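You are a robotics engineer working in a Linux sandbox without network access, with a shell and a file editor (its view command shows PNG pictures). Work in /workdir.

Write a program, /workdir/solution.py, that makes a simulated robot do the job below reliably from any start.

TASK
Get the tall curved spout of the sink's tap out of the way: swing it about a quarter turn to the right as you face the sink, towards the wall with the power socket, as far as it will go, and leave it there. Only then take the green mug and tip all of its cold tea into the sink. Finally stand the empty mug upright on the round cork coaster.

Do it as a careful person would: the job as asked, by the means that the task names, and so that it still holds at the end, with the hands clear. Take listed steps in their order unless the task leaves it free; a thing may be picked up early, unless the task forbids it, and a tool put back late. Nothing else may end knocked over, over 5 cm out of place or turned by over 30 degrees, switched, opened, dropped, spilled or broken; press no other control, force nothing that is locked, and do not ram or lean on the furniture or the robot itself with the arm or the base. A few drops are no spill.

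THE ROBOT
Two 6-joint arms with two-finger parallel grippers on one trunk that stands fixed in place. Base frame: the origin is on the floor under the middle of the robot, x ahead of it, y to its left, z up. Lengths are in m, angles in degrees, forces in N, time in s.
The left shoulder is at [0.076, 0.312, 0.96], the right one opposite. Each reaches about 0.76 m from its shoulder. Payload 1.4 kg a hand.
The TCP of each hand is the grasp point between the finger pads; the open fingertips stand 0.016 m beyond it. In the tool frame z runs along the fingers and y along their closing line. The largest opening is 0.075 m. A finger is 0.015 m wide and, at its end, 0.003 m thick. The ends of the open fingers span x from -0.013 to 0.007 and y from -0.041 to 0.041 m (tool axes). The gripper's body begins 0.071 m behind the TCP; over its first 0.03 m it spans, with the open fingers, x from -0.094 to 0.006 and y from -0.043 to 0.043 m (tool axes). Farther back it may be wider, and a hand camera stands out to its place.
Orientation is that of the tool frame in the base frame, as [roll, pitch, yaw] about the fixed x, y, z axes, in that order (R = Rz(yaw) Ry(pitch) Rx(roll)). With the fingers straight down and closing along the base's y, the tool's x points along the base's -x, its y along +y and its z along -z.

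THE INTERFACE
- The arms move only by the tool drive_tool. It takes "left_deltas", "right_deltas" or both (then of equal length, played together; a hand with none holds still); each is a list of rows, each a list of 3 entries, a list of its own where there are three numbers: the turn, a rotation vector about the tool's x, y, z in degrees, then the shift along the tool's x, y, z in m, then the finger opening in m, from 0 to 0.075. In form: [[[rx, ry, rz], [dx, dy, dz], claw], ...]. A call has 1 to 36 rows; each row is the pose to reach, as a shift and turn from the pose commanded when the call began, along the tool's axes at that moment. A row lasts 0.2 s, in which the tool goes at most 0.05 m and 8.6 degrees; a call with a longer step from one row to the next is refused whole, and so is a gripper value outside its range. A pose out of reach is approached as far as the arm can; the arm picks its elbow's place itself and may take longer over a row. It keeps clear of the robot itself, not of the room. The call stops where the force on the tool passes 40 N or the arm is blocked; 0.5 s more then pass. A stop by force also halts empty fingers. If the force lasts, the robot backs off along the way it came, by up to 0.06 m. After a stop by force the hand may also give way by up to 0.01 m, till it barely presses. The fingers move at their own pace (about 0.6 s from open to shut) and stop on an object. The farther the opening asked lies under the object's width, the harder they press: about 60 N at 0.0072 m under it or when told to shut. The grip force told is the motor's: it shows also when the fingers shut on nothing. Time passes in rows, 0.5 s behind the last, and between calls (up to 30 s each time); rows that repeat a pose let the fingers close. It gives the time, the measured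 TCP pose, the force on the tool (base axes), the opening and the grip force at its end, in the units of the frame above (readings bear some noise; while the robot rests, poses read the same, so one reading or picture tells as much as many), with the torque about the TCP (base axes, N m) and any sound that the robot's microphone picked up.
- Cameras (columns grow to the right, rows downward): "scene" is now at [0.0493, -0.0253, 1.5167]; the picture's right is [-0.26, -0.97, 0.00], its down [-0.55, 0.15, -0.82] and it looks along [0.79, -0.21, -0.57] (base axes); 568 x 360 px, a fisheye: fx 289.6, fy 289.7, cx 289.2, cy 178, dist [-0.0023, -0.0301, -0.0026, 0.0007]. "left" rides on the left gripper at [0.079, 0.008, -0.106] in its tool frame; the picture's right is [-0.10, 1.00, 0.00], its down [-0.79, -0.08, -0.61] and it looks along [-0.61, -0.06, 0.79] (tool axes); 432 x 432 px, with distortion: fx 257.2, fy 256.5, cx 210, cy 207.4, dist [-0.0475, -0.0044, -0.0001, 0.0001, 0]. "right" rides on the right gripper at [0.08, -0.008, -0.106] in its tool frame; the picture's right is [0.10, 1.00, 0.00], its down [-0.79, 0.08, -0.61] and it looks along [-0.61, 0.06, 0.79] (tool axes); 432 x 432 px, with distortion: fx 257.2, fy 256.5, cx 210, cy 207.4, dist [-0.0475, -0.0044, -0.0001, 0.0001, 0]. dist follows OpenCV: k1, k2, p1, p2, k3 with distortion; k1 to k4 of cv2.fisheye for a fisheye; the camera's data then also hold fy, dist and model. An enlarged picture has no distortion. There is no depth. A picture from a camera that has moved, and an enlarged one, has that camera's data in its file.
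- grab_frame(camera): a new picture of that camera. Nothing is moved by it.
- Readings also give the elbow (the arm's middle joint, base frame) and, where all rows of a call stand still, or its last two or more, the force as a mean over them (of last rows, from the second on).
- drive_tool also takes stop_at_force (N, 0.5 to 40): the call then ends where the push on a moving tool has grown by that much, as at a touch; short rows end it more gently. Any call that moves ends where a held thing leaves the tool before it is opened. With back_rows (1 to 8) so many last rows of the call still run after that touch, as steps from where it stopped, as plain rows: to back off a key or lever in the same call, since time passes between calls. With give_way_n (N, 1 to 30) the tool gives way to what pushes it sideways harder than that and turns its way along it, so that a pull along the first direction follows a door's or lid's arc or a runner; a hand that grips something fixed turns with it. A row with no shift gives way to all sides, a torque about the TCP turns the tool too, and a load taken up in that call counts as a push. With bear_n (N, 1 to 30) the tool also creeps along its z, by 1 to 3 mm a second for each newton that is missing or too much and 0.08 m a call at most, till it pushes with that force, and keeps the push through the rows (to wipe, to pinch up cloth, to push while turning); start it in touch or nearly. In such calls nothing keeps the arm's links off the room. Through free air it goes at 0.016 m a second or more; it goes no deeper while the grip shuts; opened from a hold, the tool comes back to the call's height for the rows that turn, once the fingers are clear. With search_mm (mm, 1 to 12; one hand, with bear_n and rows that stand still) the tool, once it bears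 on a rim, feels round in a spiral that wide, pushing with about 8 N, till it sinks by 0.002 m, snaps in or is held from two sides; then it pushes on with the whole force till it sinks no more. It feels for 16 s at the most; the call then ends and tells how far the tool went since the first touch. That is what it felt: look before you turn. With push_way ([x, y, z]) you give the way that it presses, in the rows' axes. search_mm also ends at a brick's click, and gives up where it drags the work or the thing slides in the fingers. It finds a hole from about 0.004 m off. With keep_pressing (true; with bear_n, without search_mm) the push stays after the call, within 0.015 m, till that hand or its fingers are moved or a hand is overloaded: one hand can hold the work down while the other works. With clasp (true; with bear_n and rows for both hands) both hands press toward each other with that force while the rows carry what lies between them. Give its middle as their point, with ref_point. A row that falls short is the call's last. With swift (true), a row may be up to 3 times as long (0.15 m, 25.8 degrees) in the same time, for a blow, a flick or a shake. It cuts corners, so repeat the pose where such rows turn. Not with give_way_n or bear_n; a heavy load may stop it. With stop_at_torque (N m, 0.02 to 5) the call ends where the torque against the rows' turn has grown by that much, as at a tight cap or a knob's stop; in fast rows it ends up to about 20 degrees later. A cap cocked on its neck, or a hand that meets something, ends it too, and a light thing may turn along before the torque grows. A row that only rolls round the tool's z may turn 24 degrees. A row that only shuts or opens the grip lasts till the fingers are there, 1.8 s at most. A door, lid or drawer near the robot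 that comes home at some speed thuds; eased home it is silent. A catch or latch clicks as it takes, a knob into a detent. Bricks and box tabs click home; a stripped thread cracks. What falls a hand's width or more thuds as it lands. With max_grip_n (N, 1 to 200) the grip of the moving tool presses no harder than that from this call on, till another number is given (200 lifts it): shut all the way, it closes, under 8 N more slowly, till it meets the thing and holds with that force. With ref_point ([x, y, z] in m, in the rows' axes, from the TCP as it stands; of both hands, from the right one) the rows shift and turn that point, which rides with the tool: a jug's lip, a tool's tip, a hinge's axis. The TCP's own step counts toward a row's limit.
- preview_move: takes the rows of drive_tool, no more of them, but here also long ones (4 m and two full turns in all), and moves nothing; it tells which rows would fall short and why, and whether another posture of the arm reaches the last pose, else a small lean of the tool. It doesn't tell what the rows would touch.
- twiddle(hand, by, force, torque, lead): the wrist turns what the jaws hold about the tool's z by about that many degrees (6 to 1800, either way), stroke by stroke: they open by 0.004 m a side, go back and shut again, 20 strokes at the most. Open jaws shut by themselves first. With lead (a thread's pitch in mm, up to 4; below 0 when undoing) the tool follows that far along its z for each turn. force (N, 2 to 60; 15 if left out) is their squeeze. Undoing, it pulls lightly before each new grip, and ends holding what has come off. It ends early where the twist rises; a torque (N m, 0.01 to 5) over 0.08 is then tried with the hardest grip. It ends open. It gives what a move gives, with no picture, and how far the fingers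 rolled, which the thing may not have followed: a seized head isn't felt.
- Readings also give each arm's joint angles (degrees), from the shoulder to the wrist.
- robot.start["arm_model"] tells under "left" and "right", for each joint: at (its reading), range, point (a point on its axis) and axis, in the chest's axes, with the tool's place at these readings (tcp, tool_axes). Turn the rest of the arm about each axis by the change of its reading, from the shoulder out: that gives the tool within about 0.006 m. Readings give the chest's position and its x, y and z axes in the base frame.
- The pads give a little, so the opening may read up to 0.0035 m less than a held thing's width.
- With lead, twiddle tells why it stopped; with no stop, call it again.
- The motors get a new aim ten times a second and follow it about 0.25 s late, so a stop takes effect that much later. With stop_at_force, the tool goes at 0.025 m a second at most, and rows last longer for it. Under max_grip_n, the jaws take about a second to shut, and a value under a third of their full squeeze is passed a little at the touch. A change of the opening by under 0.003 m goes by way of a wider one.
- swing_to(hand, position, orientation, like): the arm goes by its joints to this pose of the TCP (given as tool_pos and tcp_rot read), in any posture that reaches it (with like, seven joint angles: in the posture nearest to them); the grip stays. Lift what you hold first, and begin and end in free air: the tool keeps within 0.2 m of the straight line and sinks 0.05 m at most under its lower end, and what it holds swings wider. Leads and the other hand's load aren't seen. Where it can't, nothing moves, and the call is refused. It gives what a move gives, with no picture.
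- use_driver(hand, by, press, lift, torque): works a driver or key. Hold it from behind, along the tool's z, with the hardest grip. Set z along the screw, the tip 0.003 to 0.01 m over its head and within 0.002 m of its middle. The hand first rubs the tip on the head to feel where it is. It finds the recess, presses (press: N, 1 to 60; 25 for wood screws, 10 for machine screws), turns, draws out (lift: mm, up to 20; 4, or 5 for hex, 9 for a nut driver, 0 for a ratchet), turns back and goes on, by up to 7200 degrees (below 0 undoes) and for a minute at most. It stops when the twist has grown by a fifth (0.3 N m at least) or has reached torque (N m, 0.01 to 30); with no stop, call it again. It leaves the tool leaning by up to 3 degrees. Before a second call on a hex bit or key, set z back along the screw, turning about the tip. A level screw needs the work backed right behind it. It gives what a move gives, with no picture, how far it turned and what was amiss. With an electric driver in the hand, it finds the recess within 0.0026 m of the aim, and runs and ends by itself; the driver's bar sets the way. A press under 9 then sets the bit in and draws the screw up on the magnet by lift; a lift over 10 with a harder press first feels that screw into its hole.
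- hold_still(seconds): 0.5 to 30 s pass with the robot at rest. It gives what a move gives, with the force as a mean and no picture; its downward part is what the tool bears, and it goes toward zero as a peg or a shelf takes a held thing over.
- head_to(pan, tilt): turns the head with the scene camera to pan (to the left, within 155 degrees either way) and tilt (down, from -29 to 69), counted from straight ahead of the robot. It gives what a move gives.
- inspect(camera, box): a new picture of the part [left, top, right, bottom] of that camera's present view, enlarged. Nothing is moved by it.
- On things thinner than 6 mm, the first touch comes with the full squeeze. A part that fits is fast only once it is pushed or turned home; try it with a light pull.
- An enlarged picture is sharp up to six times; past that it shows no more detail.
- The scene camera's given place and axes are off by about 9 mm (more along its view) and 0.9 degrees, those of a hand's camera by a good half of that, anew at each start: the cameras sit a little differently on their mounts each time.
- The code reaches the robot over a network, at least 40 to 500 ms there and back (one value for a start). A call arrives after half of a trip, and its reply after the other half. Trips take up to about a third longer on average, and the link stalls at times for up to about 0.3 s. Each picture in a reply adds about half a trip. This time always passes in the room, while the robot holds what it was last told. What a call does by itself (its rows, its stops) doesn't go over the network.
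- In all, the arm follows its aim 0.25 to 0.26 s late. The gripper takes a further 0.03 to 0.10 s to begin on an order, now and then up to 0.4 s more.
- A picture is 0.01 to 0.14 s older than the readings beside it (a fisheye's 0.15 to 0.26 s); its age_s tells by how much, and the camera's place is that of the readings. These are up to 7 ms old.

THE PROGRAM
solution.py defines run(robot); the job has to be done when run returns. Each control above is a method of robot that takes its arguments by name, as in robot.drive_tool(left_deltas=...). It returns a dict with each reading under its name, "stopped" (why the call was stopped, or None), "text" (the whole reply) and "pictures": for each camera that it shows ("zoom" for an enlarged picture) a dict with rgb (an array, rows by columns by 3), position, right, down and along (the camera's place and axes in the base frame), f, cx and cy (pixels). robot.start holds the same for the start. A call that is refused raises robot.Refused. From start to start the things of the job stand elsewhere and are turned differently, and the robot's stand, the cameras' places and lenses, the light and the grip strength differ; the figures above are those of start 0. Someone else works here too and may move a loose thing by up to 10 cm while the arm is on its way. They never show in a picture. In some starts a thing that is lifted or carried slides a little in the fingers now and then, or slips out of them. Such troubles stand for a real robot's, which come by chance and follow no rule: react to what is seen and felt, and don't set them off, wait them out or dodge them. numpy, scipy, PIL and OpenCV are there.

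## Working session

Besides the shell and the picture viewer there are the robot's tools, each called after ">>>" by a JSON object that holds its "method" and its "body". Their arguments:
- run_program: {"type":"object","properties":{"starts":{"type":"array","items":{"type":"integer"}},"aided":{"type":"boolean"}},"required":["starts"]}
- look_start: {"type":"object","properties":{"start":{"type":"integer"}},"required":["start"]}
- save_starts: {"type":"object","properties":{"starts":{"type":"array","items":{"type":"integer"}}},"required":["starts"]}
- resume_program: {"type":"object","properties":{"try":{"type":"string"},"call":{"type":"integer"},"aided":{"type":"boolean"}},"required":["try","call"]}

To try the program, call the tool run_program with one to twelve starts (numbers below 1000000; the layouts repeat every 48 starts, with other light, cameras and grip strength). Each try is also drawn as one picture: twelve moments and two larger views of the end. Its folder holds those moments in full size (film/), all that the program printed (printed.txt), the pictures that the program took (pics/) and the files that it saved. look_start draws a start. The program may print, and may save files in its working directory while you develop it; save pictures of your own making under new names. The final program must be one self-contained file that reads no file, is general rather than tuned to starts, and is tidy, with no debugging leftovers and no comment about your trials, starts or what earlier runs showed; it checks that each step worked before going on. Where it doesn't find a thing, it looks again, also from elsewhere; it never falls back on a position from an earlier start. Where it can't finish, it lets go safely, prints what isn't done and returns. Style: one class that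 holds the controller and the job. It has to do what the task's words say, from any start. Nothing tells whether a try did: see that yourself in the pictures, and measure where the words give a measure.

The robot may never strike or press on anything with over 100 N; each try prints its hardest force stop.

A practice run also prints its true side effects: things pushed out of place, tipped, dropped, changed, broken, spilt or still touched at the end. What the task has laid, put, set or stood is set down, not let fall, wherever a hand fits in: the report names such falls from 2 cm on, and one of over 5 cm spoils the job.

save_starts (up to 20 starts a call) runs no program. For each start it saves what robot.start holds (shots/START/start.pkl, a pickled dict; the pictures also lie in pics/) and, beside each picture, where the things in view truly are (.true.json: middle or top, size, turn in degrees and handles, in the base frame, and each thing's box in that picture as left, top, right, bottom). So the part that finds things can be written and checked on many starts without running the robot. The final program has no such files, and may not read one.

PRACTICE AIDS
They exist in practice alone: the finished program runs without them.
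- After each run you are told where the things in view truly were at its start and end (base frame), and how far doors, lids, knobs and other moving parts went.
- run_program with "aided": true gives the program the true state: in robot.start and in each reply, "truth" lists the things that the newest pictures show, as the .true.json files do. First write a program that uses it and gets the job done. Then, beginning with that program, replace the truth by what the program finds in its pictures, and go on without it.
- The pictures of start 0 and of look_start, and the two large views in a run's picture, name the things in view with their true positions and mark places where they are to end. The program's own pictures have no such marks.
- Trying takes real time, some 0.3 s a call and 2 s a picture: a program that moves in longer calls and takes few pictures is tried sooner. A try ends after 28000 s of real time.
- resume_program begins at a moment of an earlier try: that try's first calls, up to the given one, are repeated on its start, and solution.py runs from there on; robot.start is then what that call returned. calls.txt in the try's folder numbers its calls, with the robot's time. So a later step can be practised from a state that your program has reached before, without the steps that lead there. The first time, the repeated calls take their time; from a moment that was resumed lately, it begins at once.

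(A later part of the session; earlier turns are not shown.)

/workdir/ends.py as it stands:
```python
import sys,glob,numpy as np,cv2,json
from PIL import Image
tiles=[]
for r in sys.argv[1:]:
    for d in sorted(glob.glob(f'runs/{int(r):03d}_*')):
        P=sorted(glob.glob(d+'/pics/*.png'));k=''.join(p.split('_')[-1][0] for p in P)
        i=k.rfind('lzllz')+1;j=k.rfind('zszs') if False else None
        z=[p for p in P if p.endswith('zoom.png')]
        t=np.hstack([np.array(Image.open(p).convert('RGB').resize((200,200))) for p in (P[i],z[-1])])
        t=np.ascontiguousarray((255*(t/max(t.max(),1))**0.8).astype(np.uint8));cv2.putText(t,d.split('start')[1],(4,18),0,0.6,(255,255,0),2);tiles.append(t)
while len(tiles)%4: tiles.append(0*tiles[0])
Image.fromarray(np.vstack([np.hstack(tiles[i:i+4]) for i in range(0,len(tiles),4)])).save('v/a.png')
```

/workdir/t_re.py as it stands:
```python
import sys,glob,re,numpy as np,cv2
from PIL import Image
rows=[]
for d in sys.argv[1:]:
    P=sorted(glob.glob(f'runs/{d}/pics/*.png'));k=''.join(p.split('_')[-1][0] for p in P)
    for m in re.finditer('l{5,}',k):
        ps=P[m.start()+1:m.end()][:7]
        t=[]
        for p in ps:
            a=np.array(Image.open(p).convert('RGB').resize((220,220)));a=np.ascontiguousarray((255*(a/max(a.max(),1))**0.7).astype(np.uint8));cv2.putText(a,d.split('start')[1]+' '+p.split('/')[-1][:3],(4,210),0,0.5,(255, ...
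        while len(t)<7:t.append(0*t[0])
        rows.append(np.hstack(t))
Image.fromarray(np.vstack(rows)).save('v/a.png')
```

>>> {"method": "run_program", "body": {"starts": [96761,64588,72356,60702,40856,96812,72039,43846,75700,7491,46667,20185]}}

```text
start 96761: the program ran to its end; ended at 153 s after 71 calls; force stops 0; side effects: none; picture: runs/045_start96761/film.png
truly, at the start (base frame, m): tap spout middle [0.811, -0.137, 1.182], turned to -30.0 degrees (shut 0.0, open 60.0); mug middle [0.433, 0.24, 0.957], turned -135.0 degrees; sink bowl middle [0.644, -0.176, 0.752], turned -90.0 degrees; coaster top [0.624, 0.223, 0.916], turned 120.0 degrees; kitchen scale tare button middle [0.442, 0.525, 0.929], slid to -0.0 (shut 0.0, open 0.002); sponge middle [0.448, 0.38, 0.926]; kitchen scale middle [0.528, 0.58, 0.919], turned -90.0 degrees; tap lever middle [0.878, -0.235, 0.982], turned to -0.0 degrees (shut 0.0, open 40.0); top service counter drawer middle [0.575, 0.493, 0.779], slid to 0.0 (shut 0.0, open 0.475); mug middle [0.488, -0.74, 0.957], turned -120.0 degrees; tumbler middle [0.659, 0.37, 0.956], turned -90.0 degrees
truly, at the end (base frame, m): tap spout middle [0.839, -0.243, 1.182], turned to 60.0 degrees (shut 0.0, open 60.0); mug middle [0.61, 0.212, 0.963], turned -140.0 degrees; sink bowl middle [0.644, -0.176, 0.752], turned -90.0 degrees; coaster top [0.624, 0.223, 0.916], turned 120.0 degrees; sponge middle [0.448, 0.38, 0.926]; kitchen scale middle [0.528, 0.58, 0.919], turned -90.0 degrees; mug middle [0.488, -0.74, 0.957], turned -120.0 degrees
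truly, parts that move: tap spout turns from 0 (shut) to 60 (open) degrees: -30 at the start, -30 to 60 on the way, 60 at the end; kitchen scale tare button slides from 0 (shut) to 2 (open) mm: -0 at the start, -0 to -0 on the way, -0 at the end; tap lever turns from 0 (shut) to 40 (open) degrees: -0 at the start, -0 to -0 on the way, -0 at the end; top service counter drawer slides from 0 (shut) to 475 (open) mm: 0 at the start, 0 to 0 on the way, 0 at the end; second service counter drawer slides from 0 (shut) to 475 (open) mm: 0 at the start, 0 to 0 on the way, 0 at the end; spray bottle trigger turns from 0 (shut) to 20 (open) degrees: -0 at the start, -0 to -0 on the way, -0 at the end

start 64588: the program ran to its end; ended at 177 s after 84 calls; force stops 0; side effects: none; picture: runs/045_start64588/film.png
truly, at the start (base frame, m): tap spout middle [0.811, -0.037, 1.182], turned to -30.0 degrees (shut 0.0, open 60.0); mug middle [0.507, 0.288, 0.957], turned -22.0 degrees; sink bowl middle [0.644, -0.076, 0.752], turned -90.0 degrees; coaster top [0.666, 0.299, 0.916], turned -160.0 degrees; sponge middle [0.448, 0.48, 0.926]; kitchen scale middle [0.528, 0.68, 0.919], turned -90.0 degrees; tap lever middle [0.878, -0.135, 0.982], turned to -0.0 degrees (shut 0.0, open 40.0); tumbler middle [0.651, 0.47, 0.956], turned -90.0 degrees; mug middle [0.488, -0.64, 0.957], turned -120.0 degrees; top service counter drawer middle [0.575, 0.593, 0.779], slid to 0.0 (shut 0.0, open 0.475)
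truly, at the end (base frame, m): tap spout middle [0.839, -0.143, 1.182], turned to 60.0 degrees (shut 0.0, open 60.0); mug middle [0.679, 0.298, 0.963], turned -7.0 degrees; sink bowl middle [0.644, -0.076, 0.752], turned -90.0 degrees; coaster top [0.666, 0.299, 0.916], turned -160.0 degrees; sponge middle [0.448, 0.48, 0.926]; mug middle [0.488, -0.64, 0.957], turned -120.0 degrees; kitchen scale middle [0.528, 0.68, 0.919], turned -90.0 degrees; teapot lid middle [0.507, -0.844, 1.039], turned -100.0 degrees; teapot middle [0.508, -0.84, 0.969], turned -100.0 degrees
truly, parts that move: tap spout turns from 0 (shut) to 60 (open) degrees: -30 at the start, -30 to 60 on the way, 60 at the end; tap lever turns from 0 (shut) to 40 (open) degrees: -0 at the start, -0 to -0 on the way, -0 at the end; top service counter drawer slides from 0 (shut) to 475 (open) mm: 0 at the start, 0 to 0 on the way, 0 at the end; kitchen scale tare button slides from 0 (shut) to 2 (open) mm: -0 at the start, -0 to -0 on the way, -0 at the end; second service counter drawer slides from 0 (shut) to 475 (open) mm: 0 at the start, 0 to 0 on the way, 0 at the end

start 72356: the program ran to its end; ended at 253 s after 126 calls; force stops 0; side effects: none; picture: runs/045_start72356/film.png
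truly, at the start (base frame, m): tap spout middle [0.861, 0.013, 1.182], turned to -30.0 degrees (shut 0.0, open 60.0); mug middle [0.497, 0.406, 0.957], turned -177.0 degrees; sink bowl middle [0.695, -0.026, 0.752], turned -90.0 degrees; coaster top [0.774, 0.36, 0.916], turned 91.0 degrees; sponge middle [0.498, 0.53, 0.926]; mug middle [0.538, -0.59, 0.957], turned -120.0 degrees
truly, at the end (base frame, m): tap spout middle [0.889, -0.093, 1.182], turned to 60.0 degrees (shut 0.0, open 60.0); mug middle [0.752, 0.353, 0.963], turned -155.0 degrees; sink bowl middle [0.695, -0.026, 0.752], turned -90.0 degrees; coaster top [0.774, 0.36, 0.916], turned 91.0 degrees; sponge middle [0.498, 0.53, 0.926]; mug middle [0.538, -0.59, 0.957], turned -120.0 degrees; teapot lid middle [0.557, -0.794, 1.039], turned -100.0 degrees; kitchen scale middle [0.578, 0.73, 0.919], turned -90.0 degrees; teapot middle [0.558, -0.79, 0.969], turned -100.0 degrees
truly, parts that move: tap spout turns from 0 (shut) to 60 (open) degrees: -30 at the start, -30 to 60 on the way, 60 at the end; kitchen scale tare button slides from 0 (shut) to 2 (open) mm: -0 at the start, -0 to -0 on the way, -0 at the end; tap lever turns from 0 (shut) to 40 (open) degrees: -0 at the start, -0 to -0 on the way, -0 at the end; top service counter drawer slides from 0 (shut) to 475 (open) mm: 0 at the start, 0 to 0 on the way, 0 at the end; second service counter drawer slides from 0 (shut) to 475 (open) mm: 0 at the start, 0 to 0 on the way, 0 at the end

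start 60702: the program ran to its end; ended at 137 s after 74 calls; force stops 0; side effects: none; picture: runs/045_start60702/film.png
truly, at the start (base frame, m): tap spout middle [0.811, -0.137, 1.182], turned to -30.0 degrees (shut 0.0, open 60.0); mug middle [0.443, 0.205, 0.957], turned -23.0 degrees; sink bowl middle [0.644, -0.176, 0.752], turned -90.0 degrees; coaster top [0.648, 0.191, 0.916], turned 82.0 degrees; kitchen scale tare button middle [0.442, 0.525, 0.929], slid to -0.0 (shut 0.0, open 0.002); sponge middle [0.448, 0.38, 0.926]; kitchen scale middle [0.528, 0.58, 0.919], turned -90.0 degrees; tap lever middle [0.878, -0.235, 0.982], turned to -0.0 degrees (shut 0.0, open 40.0); top service counter drawer middle [0.575, 0.493, 0.779], slid to 0.0 (shut 0.0, open 0.475); mug middle [0.488, -0.74, 0.957], turned -120.0 degrees; tumbler middle [0.664, 0.37, 0.956], turned -90.0 degrees
truly, at the end (base frame, m): tap spout middle [0.839, -0.243, 1.182], turned to 60.0 degrees (shut 0.0, open 60.0); mug middle [0.663, 0.187, 0.963], turned -18.0 degrees; sink bowl middle [0.644, -0.176, 0.752], turned -90.0 degrees; coaster top [0.648, 0.191, 0.916], turned 82.0 degrees; sponge middle [0.448, 0.38, 0.926]; kitchen scale middle [0.528, 0.58, 0.919], turned -90.0 degrees; mug middle [0.488, -0.74, 0.957], turned -120.0 degrees
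truly, parts that move: tap spout turns from 0 (shut) to 60 (open) degrees: -30 at the start, -30 to 60 on the way, 60 at the end; kitchen scale tare button slides from 0 (shut) to 2 (open) mm: -0 at the start, -0 to -0 on the way, -0 at the end; tap lever turns from 0 (shut) to 40 (open) degrees: -0 at the start, -0 to -0 on the way, -0 at the end; top service counter drawer slides from 0 (shut) to 475 (open) mm: 0 at the start, 0 to 0 on the way, 0 at the end; second service counter drawer slides from 0 (shut) to 475 (open) mm: 0 at the start, 0 to 0 on the way, 0 at the end

start 40856: the program ran to its end; ended at 166 s after 75 calls; force stops 0; side effects: none; picture: runs/045_start40856/film.png
truly, at the start (base frame, m): tap spout middle [0.811, -0.137, 1.182], turned to -30.0 degrees (shut 0.0, open 60.0); mug middle [0.389, 0.208, 0.957], turned -46.0 degrees; sink bowl middle [0.644, -0.176, 0.752], turned -90.0 degrees; coaster top [0.648, 0.154, 0.916], turned -174.0 degrees; kitchen scale tare button middle [0.442, 0.525, 0.929], slid to -0.0 (shut 0.0, open 0.002); sponge middle [0.448, 0.38, 0.926]; kitchen scale middle [0.528, 0.58, 0.919], turned -90.0 degrees; tumbler middle [0.597, 0.37, 0.956], turned -90.0 degrees; tap lever middle [0.878, -0.235, 0.982], turned to -0.0 degrees (shut 0.0, open 40.0); top service counter drawer middle [0.575, 0.493, 0.779], slid to 0.0 (shut 0.0, open 0.475); mug middle [0.488, -0.74, 0.957], turned -120.0 degrees
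truly, at the end (base frame, m): tap spout middle [0.839, -0.243, 1.182], turned to 60.0 degrees (shut 0.0, open 60.0); mug middle [0.662, 0.153, 0.963], turned -21.0 degrees; sink bowl middle [0.644, -0.176, 0.752], turned -90.0 degrees; coaster top [0.649, 0.153, 0.916], turned -174.0 degrees; sponge middle [0.448, 0.38, 0.926]; kitchen scale middle [0.528, 0.58, 0.919], turned -90.0 degrees; mug middle [0.488, -0.74, 0.957], turned -120.0 degrees; tumbler middle [0.597, 0.37, 0.956], turned -90.0 degrees
truly, parts that move: tap spout turns from 0 (shut) to 60 (open) degrees: -30 at the start, -30 to 60 on the way, 60 at the end; kitchen scale tare button slides from 0 (shut) to 2 (open) mm: -0 at the start, -0 to -0 on the way, -0 at the end; tap lever turns from 0 (shut) to 40 (open) degrees: -0 at the start, -0 to -0 on the way, -0 at the end; top service counter drawer slides from 0 (shut) to 475 (open) mm: 0 at the start, 0 to 0 on the way, 0 at the end

start 96812: the program ran to its end; ended at 162 s after 93 calls; force stops 0; side effects: none; picture: runs/045_start96812/film.png
truly, at the start (base frame, m): tap spout middle [0.811, -0.137, 1.182], turned to -30.0 degrees (shut 0.0, open 60.0); mug middle [0.416, 0.177, 0.957], turned -1.0 degrees; sink bowl middle [0.644, -0.176, 0.752], turned -90.0 degrees; coaster top [0.574, 0.276, 0.916], turned 117.0 degrees; kitchen scale tare button middle [0.442, 0.525, 0.929], slid to -0.0 (shut 0.0, open 0.002); sponge middle [0.448, 0.38, 0.926]; kitchen scale middle [0.528, 0.58, 0.919], turned -90.0 degrees; tap lever middle [0.878, -0.235, 0.982], turned to -0.0 degrees (shut 0.0, open 40.0); tumbler middle [0.628, 0.418, 0.956], turned -90.0 degrees; coaster middle [0.574, 0.276, 0.913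], turned 117.0 degrees; top service counter drawer middle [0.575, 0.493, 0.779], slid to 0.0 (shut 0.0, open 0.475); mug middle [0.488, -0.74, 0.957], turned -120.0 degrees
truly, at the end (base frame, m): tap spout middle [0.839, -0.243, 1.182], turned to 60.0 degrees (shut 0.0, open 60.0); mug middle [0.594, 0.282, 0.963], turned 19.0 degrees; sink bowl middle [0.644, -0.176, 0.752], turned -90.0 degrees; coaster top [0.575, 0.276, 0.916], turned 117.0 degrees; sponge middle [0.448, 0.38, 0.926]; mug middle [0.488, -0.74, 0.957], turned -120.0 degrees; kitchen scale middle [0.528, 0.58, 0.919], turned -90.0 degrees
truly, parts that move: tap spout turns from 0 (shut) to 60 (open) degrees: -30 at the start, -30 to 60 on the way, 60 at the end; kitchen scale tare button slides from 0 (shut) to 2 (open) mm: -0 at the start, -0 to -0 on the way, -0 at the end; tap lever turns from 0 (shut) to 40 (open) degrees: -0 at the start, -0 to -0 on the way, -0 at the end; top service counter drawer slides from 0 (shut) to 475 (open) mm: 0 at the start, 0 to 0 on the way, 0 at the end; second service counter drawer slides from 0 (shut) to 475 (open) mm: 0 at the start, 0 to 0 on the way, 0 at the end; spray bottle trigger turns from 0 (shut) to 20 (open) degrees: -0 at the start, -0 to -0 on the way, -0 at the end

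start 72039: the program ran to its end; ended at 184 s after 86 calls; force stops 0; side effects: none; picture: runs/045_start72039/film.png
truly, at the start (base frame, m): tap spout middle [0.861, -0.187, 1.182], turned to -30.0 degrees (shut 0.0, open 60.0); mug middle [0.476, 0.193, 0.957], turned 116.0 degrees; sink bowl middle [0.695, -0.226, 0.752], turned -90.0 degrees; coaster top [0.67, 0.163, 0.916], turned 129.0 degrees; sponge middle [0.498, 0.33, 0.926]; kitchen scale tare button middle [0.492, 0.475, 0.929], slid to -0.0 (shut 0.0, open 0.002); kitchen scale middle [0.578, 0.53, 0.919], turned -90.0 degrees; top service counter drawer middle [0.625, 0.443, 0.779], slid to 0.0 (shut 0.0, open 0.475); tumbler middle [0.678, 0.369, 0.956], turned -90.0 degrees; coaster middle [0.67, 0.163, 0.913], turned 129.0 degrees; second service counter drawer middle [0.625, 0.443, 0.635], slid to 0.0 (shut 0.0, open 0.475)
truly, at the end (base frame, m): tap spout middle [0.889, -0.293, 1.182], turned to 60.0 degrees (shut 0.0, open 60.0); mug middle [0.656, 0.177, 0.963], turned 138.0 degrees; sink bowl middle [0.695, -0.226, 0.752], turned -90.0 degrees; coaster top [0.67, 0.163, 0.916], turned 129.0 degrees; sponge middle [0.498, 0.33, 0.926]; kitchen scale middle [0.578, 0.53, 0.919], turned -90.0 degrees; mug middle [0.538, -0.79, 0.957], turned -120.0 degrees
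truly, parts that move: tap spout turns from 0 (shut) to 60 (open) degrees: -30 at the start, -30 to 60 on the way, 60 at the end; kitchen scale tare button slides from 0 (shut) to 2 (open) mm: -0 at the start, -0 to -0 on the way, -0 at the end; top service counter drawer slides from 0 (shut) to 475 (open) mm: 0 at the start, 0 to 0 on the way, 0 at the end; second service counter drawer slides from 0 (shut) to 475 (open) mm: 0 at the start, 0 to 0 on the way, 0 at the end; tap lever turns from 0 (shut) to 40 (open) degrees: -0 at the start, -0 to -0 on the way, -0 at the end

start 43846: the program ran to its end; ended at 129 s after 71 calls; force stops 0; side effects: none; picture: runs/045_start43846/film.png
truly, at the start (base frame, m): tap spout middle [0.811, -0.037, 1.182], turned to -30.0 degrees (shut 0.0, open 60.0); mug middle [0.418, 0.243, 0.957], turned -97.0 degrees; sink bowl middle [0.644, -0.076, 0.752], turned -90.0 degrees; coaster top [0.676, 0.307, 0.916], turned 77.0 degrees; sponge middle [0.448, 0.48, 0.926]; kitchen scale tare button middle [0.442, 0.625, 0.929], slid to -0.0 (shut 0.0, open 0.002); kitchen scale middle [0.528, 0.68, 0.919], turned -90.0 degrees; tap lever middle [0.878, -0.135, 0.982], turned to -0.0 degrees (shut 0.0, open 40.0); top service counter drawer middle [0.575, 0.593, 0.779], slid to 0.0 (shut 0.0, open 0.475); mug middle [0.488, -0.64, 0.957], turned -120.0 degrees
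truly, at the end (base frame, m): tap spout middle [0.839, -0.143, 1.182], turned to 60.0 degrees (shut 0.0, open 60.0); mug middle [0.684, 0.296, 0.963], turned -65.0 degrees; sink bowl middle [0.644, -0.076, 0.752], turned -90.0 degrees; coaster top [0.676, 0.307, 0.916], turned 77.0 degrees; sponge middle [0.448, 0.48, 0.926]; mug middle [0.488, -0.64, 0.957], turned -120.0 degrees; kitchen scale middle [0.528, 0.68, 0.919], turned -90.0 degrees; teapot lid middle [0.507, -0.844, 1.039], turned -100.0 degrees; teapot middle [0.508, -0.84, 0.969], turned -100.0 degrees
truly, parts that move: tap spout turns from 0 (shut) to 60 (open) degrees: -30 at the start, -30 to 60 on the way, 60 at the end; kitchen scale tare button slides from 0 (shut) to 2 (open) mm: -0 at the start, -0 to -0 on the way, -0 at the end; tap lever turns from 0 (shut) to 40 (open) degrees: -0 at the start, -0 to -0 on the way, -0 at the end; top service counter drawer slides from 0 (shut) to 475 (open) mm: 0 at the start, 0 to 0 on the way, 0 at the end

start 75700: the program ran to its end; ended at 172 s after 78 calls; force stops 0; side effects: none; picture: runs/045_start75700/film.png
truly, at the start (base frame, m): tap spout middle [0.811, -0.037, 1.182], turned to -30.0 degrees (shut 0.0, open 60.0); mug middle [0.374, 0.223, 0.957], turned -119.0 degrees; sink bowl middle [0.644, -0.076, 0.752], turned -90.0 degrees; coaster top [0.502, 0.362, 0.916], turned 1.0 degrees; sponge middle [0.448, 0.48, 0.926]; coaster middle [0.502, 0.362, 0.913], turned 1.0 degrees; kitchen scale middle [0.528, 0.68, 0.919], turned -90.0 degrees; tumbler middle [0.628, 0.443, 0.956], turned -90.0 degrees; tap lever middle [0.878, -0.135, 0.982], turned to -0.0 degrees (shut 0.0, open 40.0); mug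 middle [0.488, -0.64, 0.957], turned -120.0 degrees; top service counter drawer middle [0.575, 0.593, 0.779], slid to 0.0 (shut 0.0, open 0.475)
truly, at the end (base frame, m): tap spout middle [0.839, -0.143, 1.182], turned to 60.0 degrees (shut 0.0, open 60.0); mug middle [0.498, 0.348, 0.963], turned -109.0 degrees; sink bowl middle [0.644, -0.076, 0.752], turned -90.0 degrees; coaster top [0.502, 0.362, 0.916], turned 1.0 degrees; sponge middle [0.448, 0.48, 0.926]; mug middle [0.488, -0.64, 0.957], turned -120.0 degrees; coaster middle [0.502, 0.362, 0.913], turned 1.0 degrees; kitchen scale middle [0.528, 0.68, 0.919], turned -90.0 degrees; teapot lid middle [0.507, -0.844, 1.039], turned -100.0 degrees; teapot middle [0.508, -0.84, 0.969], turned -100.0 degrees; tumbler middle [0.628, 0.443, 0.956], turned -90.0 degrees
truly, parts that move: tap spout turns from 0 (shut) to 60 (open) degrees: -30 at the start, -30 to 60 on the way, 60 at the end; tap lever turns from 0 (shut) to 40 (open) degrees: -0 at the start, -0 to -0 on the way, -0 at the end; top service counter drawer slides from 0 (shut) to 475 (open) mm: 0 at the start, 0 to 0 on the way, 0 at the end; kitchen scale tare button slides from 0 (shut) to 2 (open) mm: -0 at the start, -0 to -0 on the way, -0 at the end; second service counter drawer slides from 0 (shut) to 475 (open) mm: 0 at the start, 0 to 0 on the way, 0 at the end

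start 7491: the program ran to its end; ended at 184 s after 84 calls; force stops 0; side effects: none; picture: runs/045_start7491/film.png
truly, at the start (base frame, m): tap spout middle [0.811, -0.037, 1.182], turned to -30.0 degrees (shut 0.0, open 60.0); mug middle [0.415, 0.306, 0.957], turned 111.0 degrees; sink bowl middle [0.644, -0.076, 0.752], turned -90.0 degrees; coaster top [0.596, 0.255, 0.916], turned -39.0 degrees; sponge middle [0.448, 0.48, 0.926]; kitchen scale middle [0.528, 0.68, 0.919], turned -90.0 degrees; tumbler middle [0.628, 0.524, 0.956], turned -90.0 degrees; tap lever middle [0.878, -0.135, 0.982], turned to -0.0 degrees (shut 0.0, open 40.0); coaster middle [0.596, 0.255, 0.913], turned -39.0 degrees; mug middle [0.488, -0.64, 0.957], turned -120.0 degrees; top service counter drawer middle [0.575, 0.593, 0.779], slid to 0.0 (shut 0.0, open 0.475)
truly, at the end (base frame, m): tap spout middle [0.839, -0.143, 1.182], turned to 60.0 degrees (shut 0.0, open 60.0); mug middle [0.579, 0.27, 0.963], turned 134.0 degrees; sink bowl middle [0.644, -0.076, 0.752], turned -90.0 degrees; coaster top [0.597, 0.254, 0.916], turned -39.0 degrees; sponge middle [0.448, 0.48, 0.926]; mug middle [0.488, -0.64, 0.957], turned -120.0 degrees; kitchen scale middle [0.528, 0.68, 0.919], turned -90.0 degrees; teapot lid middle [0.507, -0.844, 1.039], turned -100.0 degrees; tumbler middle [0.628, 0.524, 0.956], turned -90.0 degrees; teapot middle [0.508, -0.84, 0.969], turned -100.0 degrees
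truly, parts that move: tap spout turns from 0 (shut) to 60 (open) degrees: -30 at the start, -30 to 60 on the way, 60 at the end; tap lever turns from 0 (shut) to 40 (open) degrees: -0 at the start, -0 to -0 on the way, -0 at the end; top service counter drawer slides from 0 (shut) to 475 (open) mm: 0 at the start, 0 to 0 on the way, 0 at the end; kitchen scale tare button slides from 0 (shut) to 2 (open) mm: -0 at the start, -0 to -0 on the way, -0 at the end

start 46667: the program ran to its end; ended at 181 s after 83 calls; force stops 0; side effects: none; picture: runs/045_start46667/film.png
truly, at the start (base frame, m): tap spout middle [0.811, -0.037, 1.182], turned to -30.0 degrees (shut 0.0, open 60.0); mug middle [0.38, 0.318, 0.957], turned -159.0 degrees; sink bowl middle [0.644, -0.076, 0.752], turned -90.0 degrees; coaster top [0.566, 0.289, 0.916], turned 137.0 degrees; sponge middle [0.448, 0.48, 0.926]; kitchen scale middle [0.528, 0.68, 0.919], turned -90.0 degrees; coaster middle [0.566, 0.289, 0.913], turned 137.0 degrees; tumbler middle [0.628, 0.54, 0.956], turned -90.0 degrees; tap lever middle [0.878, -0.135, 0.982], turned to -0.0 degrees (shut 0.0, open 40.0); mug middle [0.488, -0.64, 0.957], turned -120.0 degrees; top service counter drawer middle [0.575, 0.593, 0.779], slid to 0.0 (shut 0.0, open 0.475)
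truly, at the end (base frame, m): tap spout middle [0.839, -0.143, 1.182], turned to 60.0 degrees (shut 0.0, open 60.0); mug middle [0.542, 0.287, 0.963], turned -175.0 degrees; sink bowl middle [0.644, -0.076, 0.752], turned -90.0 degrees; coaster top [0.567, 0.288, 0.916], turned 137.0 degrees; sponge middle [0.448, 0.48, 0.926]; mug middle [0.488, -0.64, 0.957], turned -120.0 degrees; kitchen scale middle [0.528, 0.68, 0.919], turned -90.0 degrees; teapot lid middle [0.507, -0.844, 1.039], turned -100.0 degrees; tumbler middle [0.628, 0.54, 0.956], turned -90.0 degrees; teapot middle [0.508, -0.84, 0.969], turned -100.0 degrees
truly, parts that move: tap spout turns from 0 (shut) to 60 (open) degrees: -30 at the start, -30 to 60 on the way, 60 at the end; tap lever turns from 0 (shut) to 40 (open) degrees: -0 at the start, -0 to -0 on the way, -0 at the end; top service counter drawer slides from 0 (shut) to 475 (open) mm: 0 at the start, 0 to 0 on the way, 0 at the end; kitchen scale tare button slides from 0 (shut) to 2 (open) mm: -0 at the start, -0 to -0 on the way, -0 at the end; second service counter drawer slides from 0 (shut) to 475 (open) mm: 0 at the start, 0 to 0 on the way, 0 at the end

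start 20185: the program ran to its end; ended at 137 s after 77 calls; force stops 0; side effects: none; picture: runs/045_start20185/film.png
truly, at the start (base frame, m): tap spout middle [0.811, -0.137, 1.182], turned to -30.0 degrees (shut 0.0, open 60.0); mug middle [0.404, 0.224, 0.957], turned -40.0 degrees; sink bowl middle [0.644, -0.176, 0.752], turned -90.0 degrees; coaster top [0.627, 0.16, 0.916], turned -79.0 degrees; kitchen scale tare button middle [0.442, 0.525, 0.929], slid to -0.0 (shut 0.0, open 0.002); sponge middle [0.448, 0.38, 0.926]; kitchen scale middle [0.528, 0.58, 0.919], turned -90.0 degrees; tap lever middle [0.878, -0.235, 0.982], turned to -0.0 degrees (shut 0.0, open 40.0); top service counter drawer middle [0.575, 0.493, 0.779], slid to 0.0 (shut 0.0, open 0.475); tumbler middle [0.628, 0.331, 0.956], turned -90.0 degrees; mug middle [0.488, -0.74, 0.957], turned -120.0 degrees
truly, at the end (base frame, m): tap spout middle [0.839, -0.243, 1.182], turned to 60.0 degrees (shut 0.0, open 60.0); mug middle [0.632, 0.144, 0.963], turned -58.0 degrees; sink bowl middle [0.644, -0.176, 0.752], turned -90.0 degrees; coaster top [0.628, 0.159, 0.916], turned -79.0 degrees; sponge middle [0.448, 0.38, 0.926]; kitchen scale middle [0.528, 0.58, 0.919], turned -90.0 degrees; mug middle [0.488, -0.74, 0.957], turned -120.0 degrees
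truly, parts that move: tap spout turns from 0 (shut) to 60 (open) degrees: -30 at the start, -30 to 60 on the way, 60 at the end; kitchen scale tare button slides from 0 (shut) to 2 (open) mm: -0 at the start, -0 to -0 on the way, -0 at the end; tap lever turns from 0 (shut) to 40 (open) degrees: -0 at the start, -0 to -0 on the way, -0 at the end; top service counter drawer slides from 0 (shut) to 475 (open) mm: 0 at the start, 0 to 0 on the way, 0 at the end; second service counter drawer slides from 0 (shut) to 475 (open) mm: 0 at the start, 0 to 0 on the way, 0 at the end
```

```bash
cd /workdir && for d in runs/045_*; do echo $d $(cat $d/printed.txt | head -3) $(ls $d/pics/*.png | sed -E 's/.*_(.).*/\1/' | tr -d '\n'); done; python3 t_re.py 045_start72356 045_start96812; mv v/a.png v/b.png; python3 ends.py 45; python3 - <<'EOF'
import numpy as np
D={96761:([.61,.212],-140,[.624,.223]),64588:([.679,.298],-7,[.666,.299]),72356:([.752,.353],-155,[.774,.36]),60702:([.663,.187],-18,[.648,.191]),40856:([.662,.153],-21,[.649,.153]),96812:([.594,.282],19,[.575,.276]),72039:([.656,.177],138,[.67,.163]),43846:([.684,.296],-65,[.676,.307]),75700:([.498,.348],-109,[.502,.362]),7491:([.579,.27],134,[.597,.254]),46667:([.542,.287],-175,[.567,.288]),20185:([.632,.144],-58,[.628,.159])}
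for k,(m,y,c) in D.items():
    a=np.array(m)-0.019*np.array([np.cos(np.radians(y)),np.sin(np.radians(y))]);print(k,round(np.linalg.norm(a-c)*1000,1),end='; ')
EOF
echo; for s in 72356 96812; do awk '{printf "%s:%.1f %s; ", $1, $2-p, substr($4,1,2); p=$2}' runs/045_start$s/calls.txt | cut -c300-1300; echo; done
```

```text
runs/045_start20185 lrsszszszszszzlllllllllzllzzzszsz
runs/045_start40856 lrsszszszszszzllllllllzllzzzszsz
runs/045_start43846 lrsszszszszszzllllllllzllzzszsz
runs/045_start46667 lrsszszszszszszzllllllllzllzzzszsz
runs/045_start60702 lrsszszszszszzllllllllllzllzzszsz
runs/045_start64588 lrsszszszszszszzlllllllllzllzzzszsz
runs/045_start72039 lrsszszszszszszzlllllllllzllzzszsz
runs/045_start72356 lrsszszszszszszszzllllllllzllzlszszzlllllllzzzszsz
runs/045_start7491 lrsszszszszszszzlllllllllzllzzzszsz
runs/045_start75700 lrsszszszszszszzllllllllzllzzszsz
runs/045_start96761 lrsszszszszszzllllllllzllzzszsz
runs/045_start96812 lrsszszszszszzlllllllszszzllllllllzllzzszsz
96761 1.3; 64588 6.0; 72356 4.9; 60702 3.6; 40856 8.3; 96812 1.1; 72039 1.3; 43846 6.2; 75700 4.5; 7491 5.3; 46667 6.1; 20185 6.2; 
29:2.1 dr; 30:2.0 dr; 31:1.8 dr; 32:2.3 dr; 33:4.1 dr; 34:0.9 sw; 35:0.2 gr; 36:0.3 in; 37:8.8 dr; 38:2.5 dr; 39:2.1 dr; 40:2.1 dr; 41:2.1 dr; 42:2.1 dr; 43:3.1 dr; 44:2.4 dr; 45:5.5 dr; 46:0.9 sw; 47:0.2 gr; 48:0.2 in; 49:0.5 gr; 50:0.4 in; 51:0.5 gr; 52:0.3 in; 53:3.4 dr; 54:0.3 in; 55:0.3 gr; 56:0.7 gr; 57:2.5 dr; 58:0.2 gr; 59:2.5 dr; 60:0.2 gr; 61:1.9 dr; 62:0.1 gr; 63:3.0 dr; 64:0.2 gr; 65:5.0 dr; 66:0.1 gr; 67:8.5 dr; 68:3.9 dr; 69:3.7 ho; 70:0.1 gr; 71:4.5 dr; 72:0.2 in; 73:5.1 dr; 74:0.2 gr; 75:4.3 dr; 76:0.2 gr; 77:0.4 in; 78:0.5 gr; 79:6.6 dr; 80:4.7 dr; 81:2.3 dr; 82:2.7 dr; 83:2.5 dr; 84:3.6 dr; 85:2.2 dr; 86:2.9 dr; 87:0.9 sw; 88:0.1 gr; 89:0.4 in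; 90:0.5 gr; 91:0.3 in; 92:3.5 dr; 93:0.2 in; 94:0.3 gr; 95:0.6 gr; 96:2.5 dr; 97:0.1 gr; 98:2.5 dr; 99:0.2 gr; 100:2.0 dr; 101:0.1 gr; 102:2.9 dr; 103:0.2 gr; 104:5.2 dr; 105:0.2 gr; 106:0.4 in; 107:2.2 dr; 108:2.3 dr; 109:2.7 dr; 110:0.2 in; 111:2.9 dr; 112:1.7 dr; 113:2.3 dr; 114:2.7 dr; 115:0.2 in; 116:1.9 dr; 117:2.8 dr; 118:

29:0.2 in; 30:4.3 dr; 31:0.1 in; 32:0.3 gr; 33:0.6 gr; 34:2.5 dr; 35:0.1 gr; 36:2.6 dr; 37:0.2 gr; 38:1.8 dr; 39:0.1 gr; 40:3.0 dr; 41:0.1 gr; 42:0.4 gr; 43:2.1 dr; 44:2.6 dr; 45:1.7 dr; 46:2.5 dr; 47:1.9 dr; 48:3.3 dr; 49:0.8 sw; 50:0.2 gr; 51:0.3 in; 52:0.5 gr; 53:0.2 in; 54:4.5 dr; 55:0.1 in; 56:0.3 gr; 57:0.7 gr; 58:2.5 dr; 59:0.1 gr; 60:2.4 dr; 61:0.2 gr; 62:1.9 dr; 63:0.1 gr; 64:2.9 dr; 65:0.1 gr; 66:4.2 dr; 67:0.2 gr; 68:8.3 dr; 69:3.3 dr; 70:3.6 ho; 71:0.1 gr; 72:4.5 dr; 73:0.2 in; 74:4.8 dr; 75:0.1 gr; 76:4.6 dr; 77:0.1 gr; 78:0.4 in; 79:2.2 dr; 80:2.3 dr; 81:2.7 dr; 82:0.1 in; 83:1.9 dr; 84:1.7 dr; 85:1.6 dr; 86:3.3 dr; 87:2.2 dr; 88:3.2 dr; 89:0.9 sw; 90:0.2 gr; 91:0.3 in; 92:0.4 gr; 93:0.2 in; 
```

View /workdir/v/a.png

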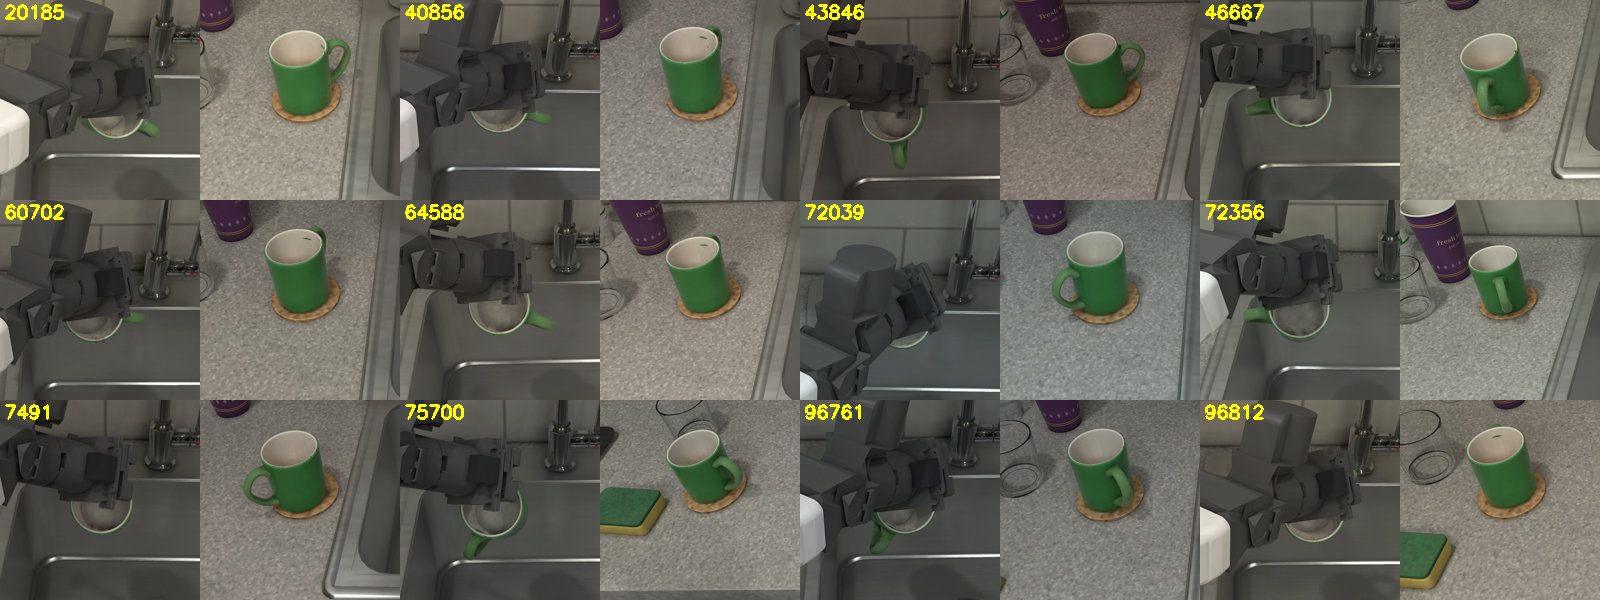

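View /workdir/v/b.png

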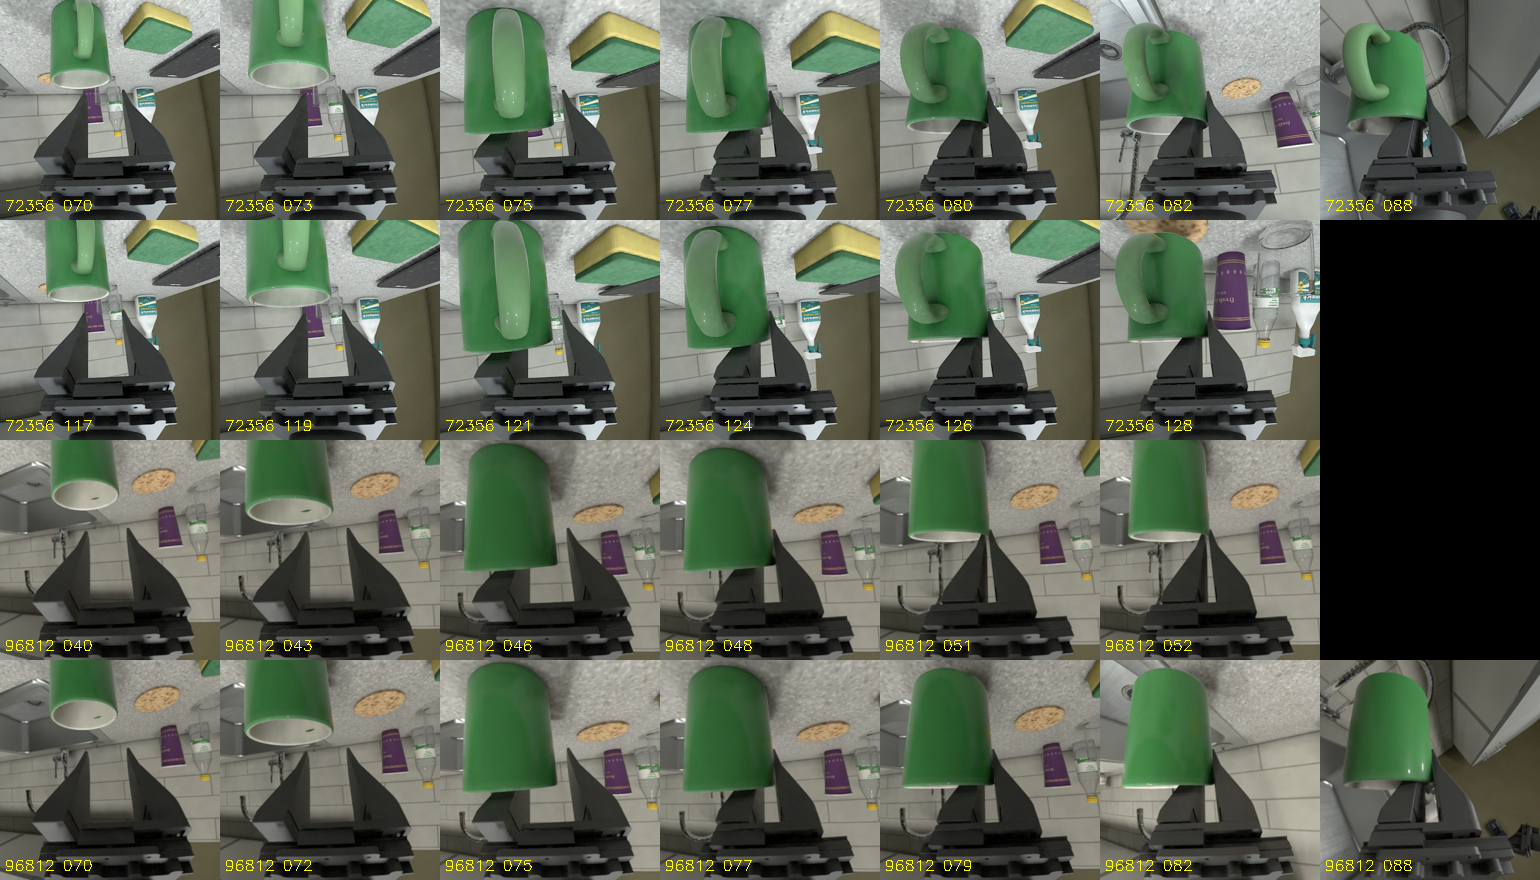

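```bash
cd /workdir && cmp solution.py runs/045_start96761/solution.py && echo "same as tested"; grep -n -E "print\(|open\(|truth|^import|^from" solution.py; for d in runs/03[0-9]_*; do if cmp -s $d/solution.py job_v5.py; then echo $d $(wc -l < $d/calls.txt) pickups $(ls $d/pics/*.png | sed -E 's/.*_(.).*/\1/' | tr -d '\n' | grep -o 'zzlll' | wc -l); fi; done
```

```text
same as tested
5:import cv2
6:import numpy as np
7:from scipy.optimize import least_squares
8:from scipy.spatial import cKDTree
9:from scipy.spatial.transform import Rotation
694:        print("The spout is swung aside as far as the arm reaches, but its stop was not felt.")
963:            print(f"Not done: swinging the spout, emptying and standing the mug ({amiss}).")
967:            print(f"Not done: {'' if self.emptied else 'emptying and '}standing the mug ({amiss}).")
runs/030_start98 101 pickups 2
runs/032_start32 91 pickups 1
runs/032_start33 88 pickups 2
runs/032_start34 70 pickups 1
runs/032_start35 71 pickups 1
runs/032_start36 78 pickups 1
runs/032_start37 74 pickups 1
runs/032_start38 83 pickups 1
runs/032_start39 84 pickups 1
runs/033_start40 77 pickups 1
runs/033_start41 71 pickups 1
runs/033_start42 85 pickups 1
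runs/033_start43 75 pickups 1
runs/033_start44 75 pickups 1
runs/033_start45 72 pickups 1
runs/033_start46 70 pickups 1
runs/033_start47 132 pickups 1
```

```bash
cd /workdir && ls runs/032_start33/pics/*.png | sed -E 's/.*_(.).*/\1/' | tr -d '\n'; echo; awk '{printf "%s:%.1f %s; ", $1, $2-p, substr($4,1,2); p=$2}' runs/032_start33/calls.txt | cut -c300-720; python3 t_re.py 032_start33
```

```text
lrsszszszszszzlllszszzllllllllllzllzzszsz
29:0.3 in; 30:3.8 dr; 31:0.2 in; 32:0.3 gr; 33:0.6 gr; 34:2.4 dr; 35:0.1 gr; 36:2.1 dr; 37:1.9 dr; 38:1.9 dr; 39:3.1 dr; 40:1.0 sw; 41:0.1 gr; 42:0.4 in; 43:0.6 gr; 44:0.2 in; 45:3.9 dr; 46:0.1 in; 47:0.4 gr; 48:0.7 gr; 49:2.4 dr; 50:0.1 gr; 51:2.9 dr; 52:0.2 gr; 53:2.4 dr; 54:0.1 gr; 55:2.0 dr; 56:0.1 gr; 57:1.9 dr; 58:0.1 gr; 59:3.0 dr; 60:0.1 gr; 61:4.5 dr; 62:0.2 gr; 63:8.5 dr; 64:3.8 dr; 65:3.7 ho; 66:0.1 gr; 67:
```

View /workdir/v/a.png

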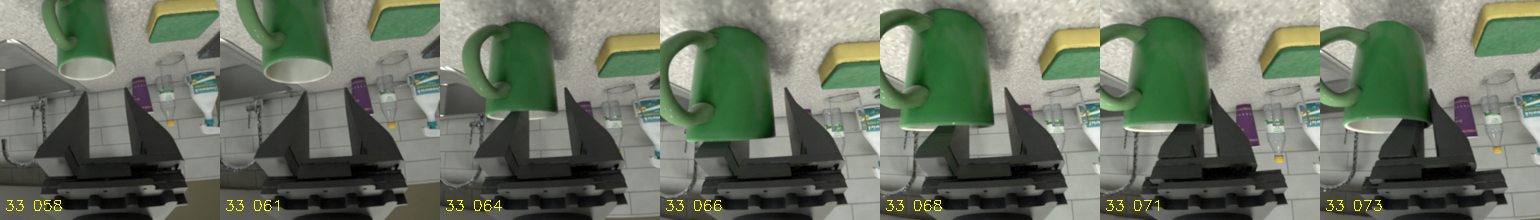

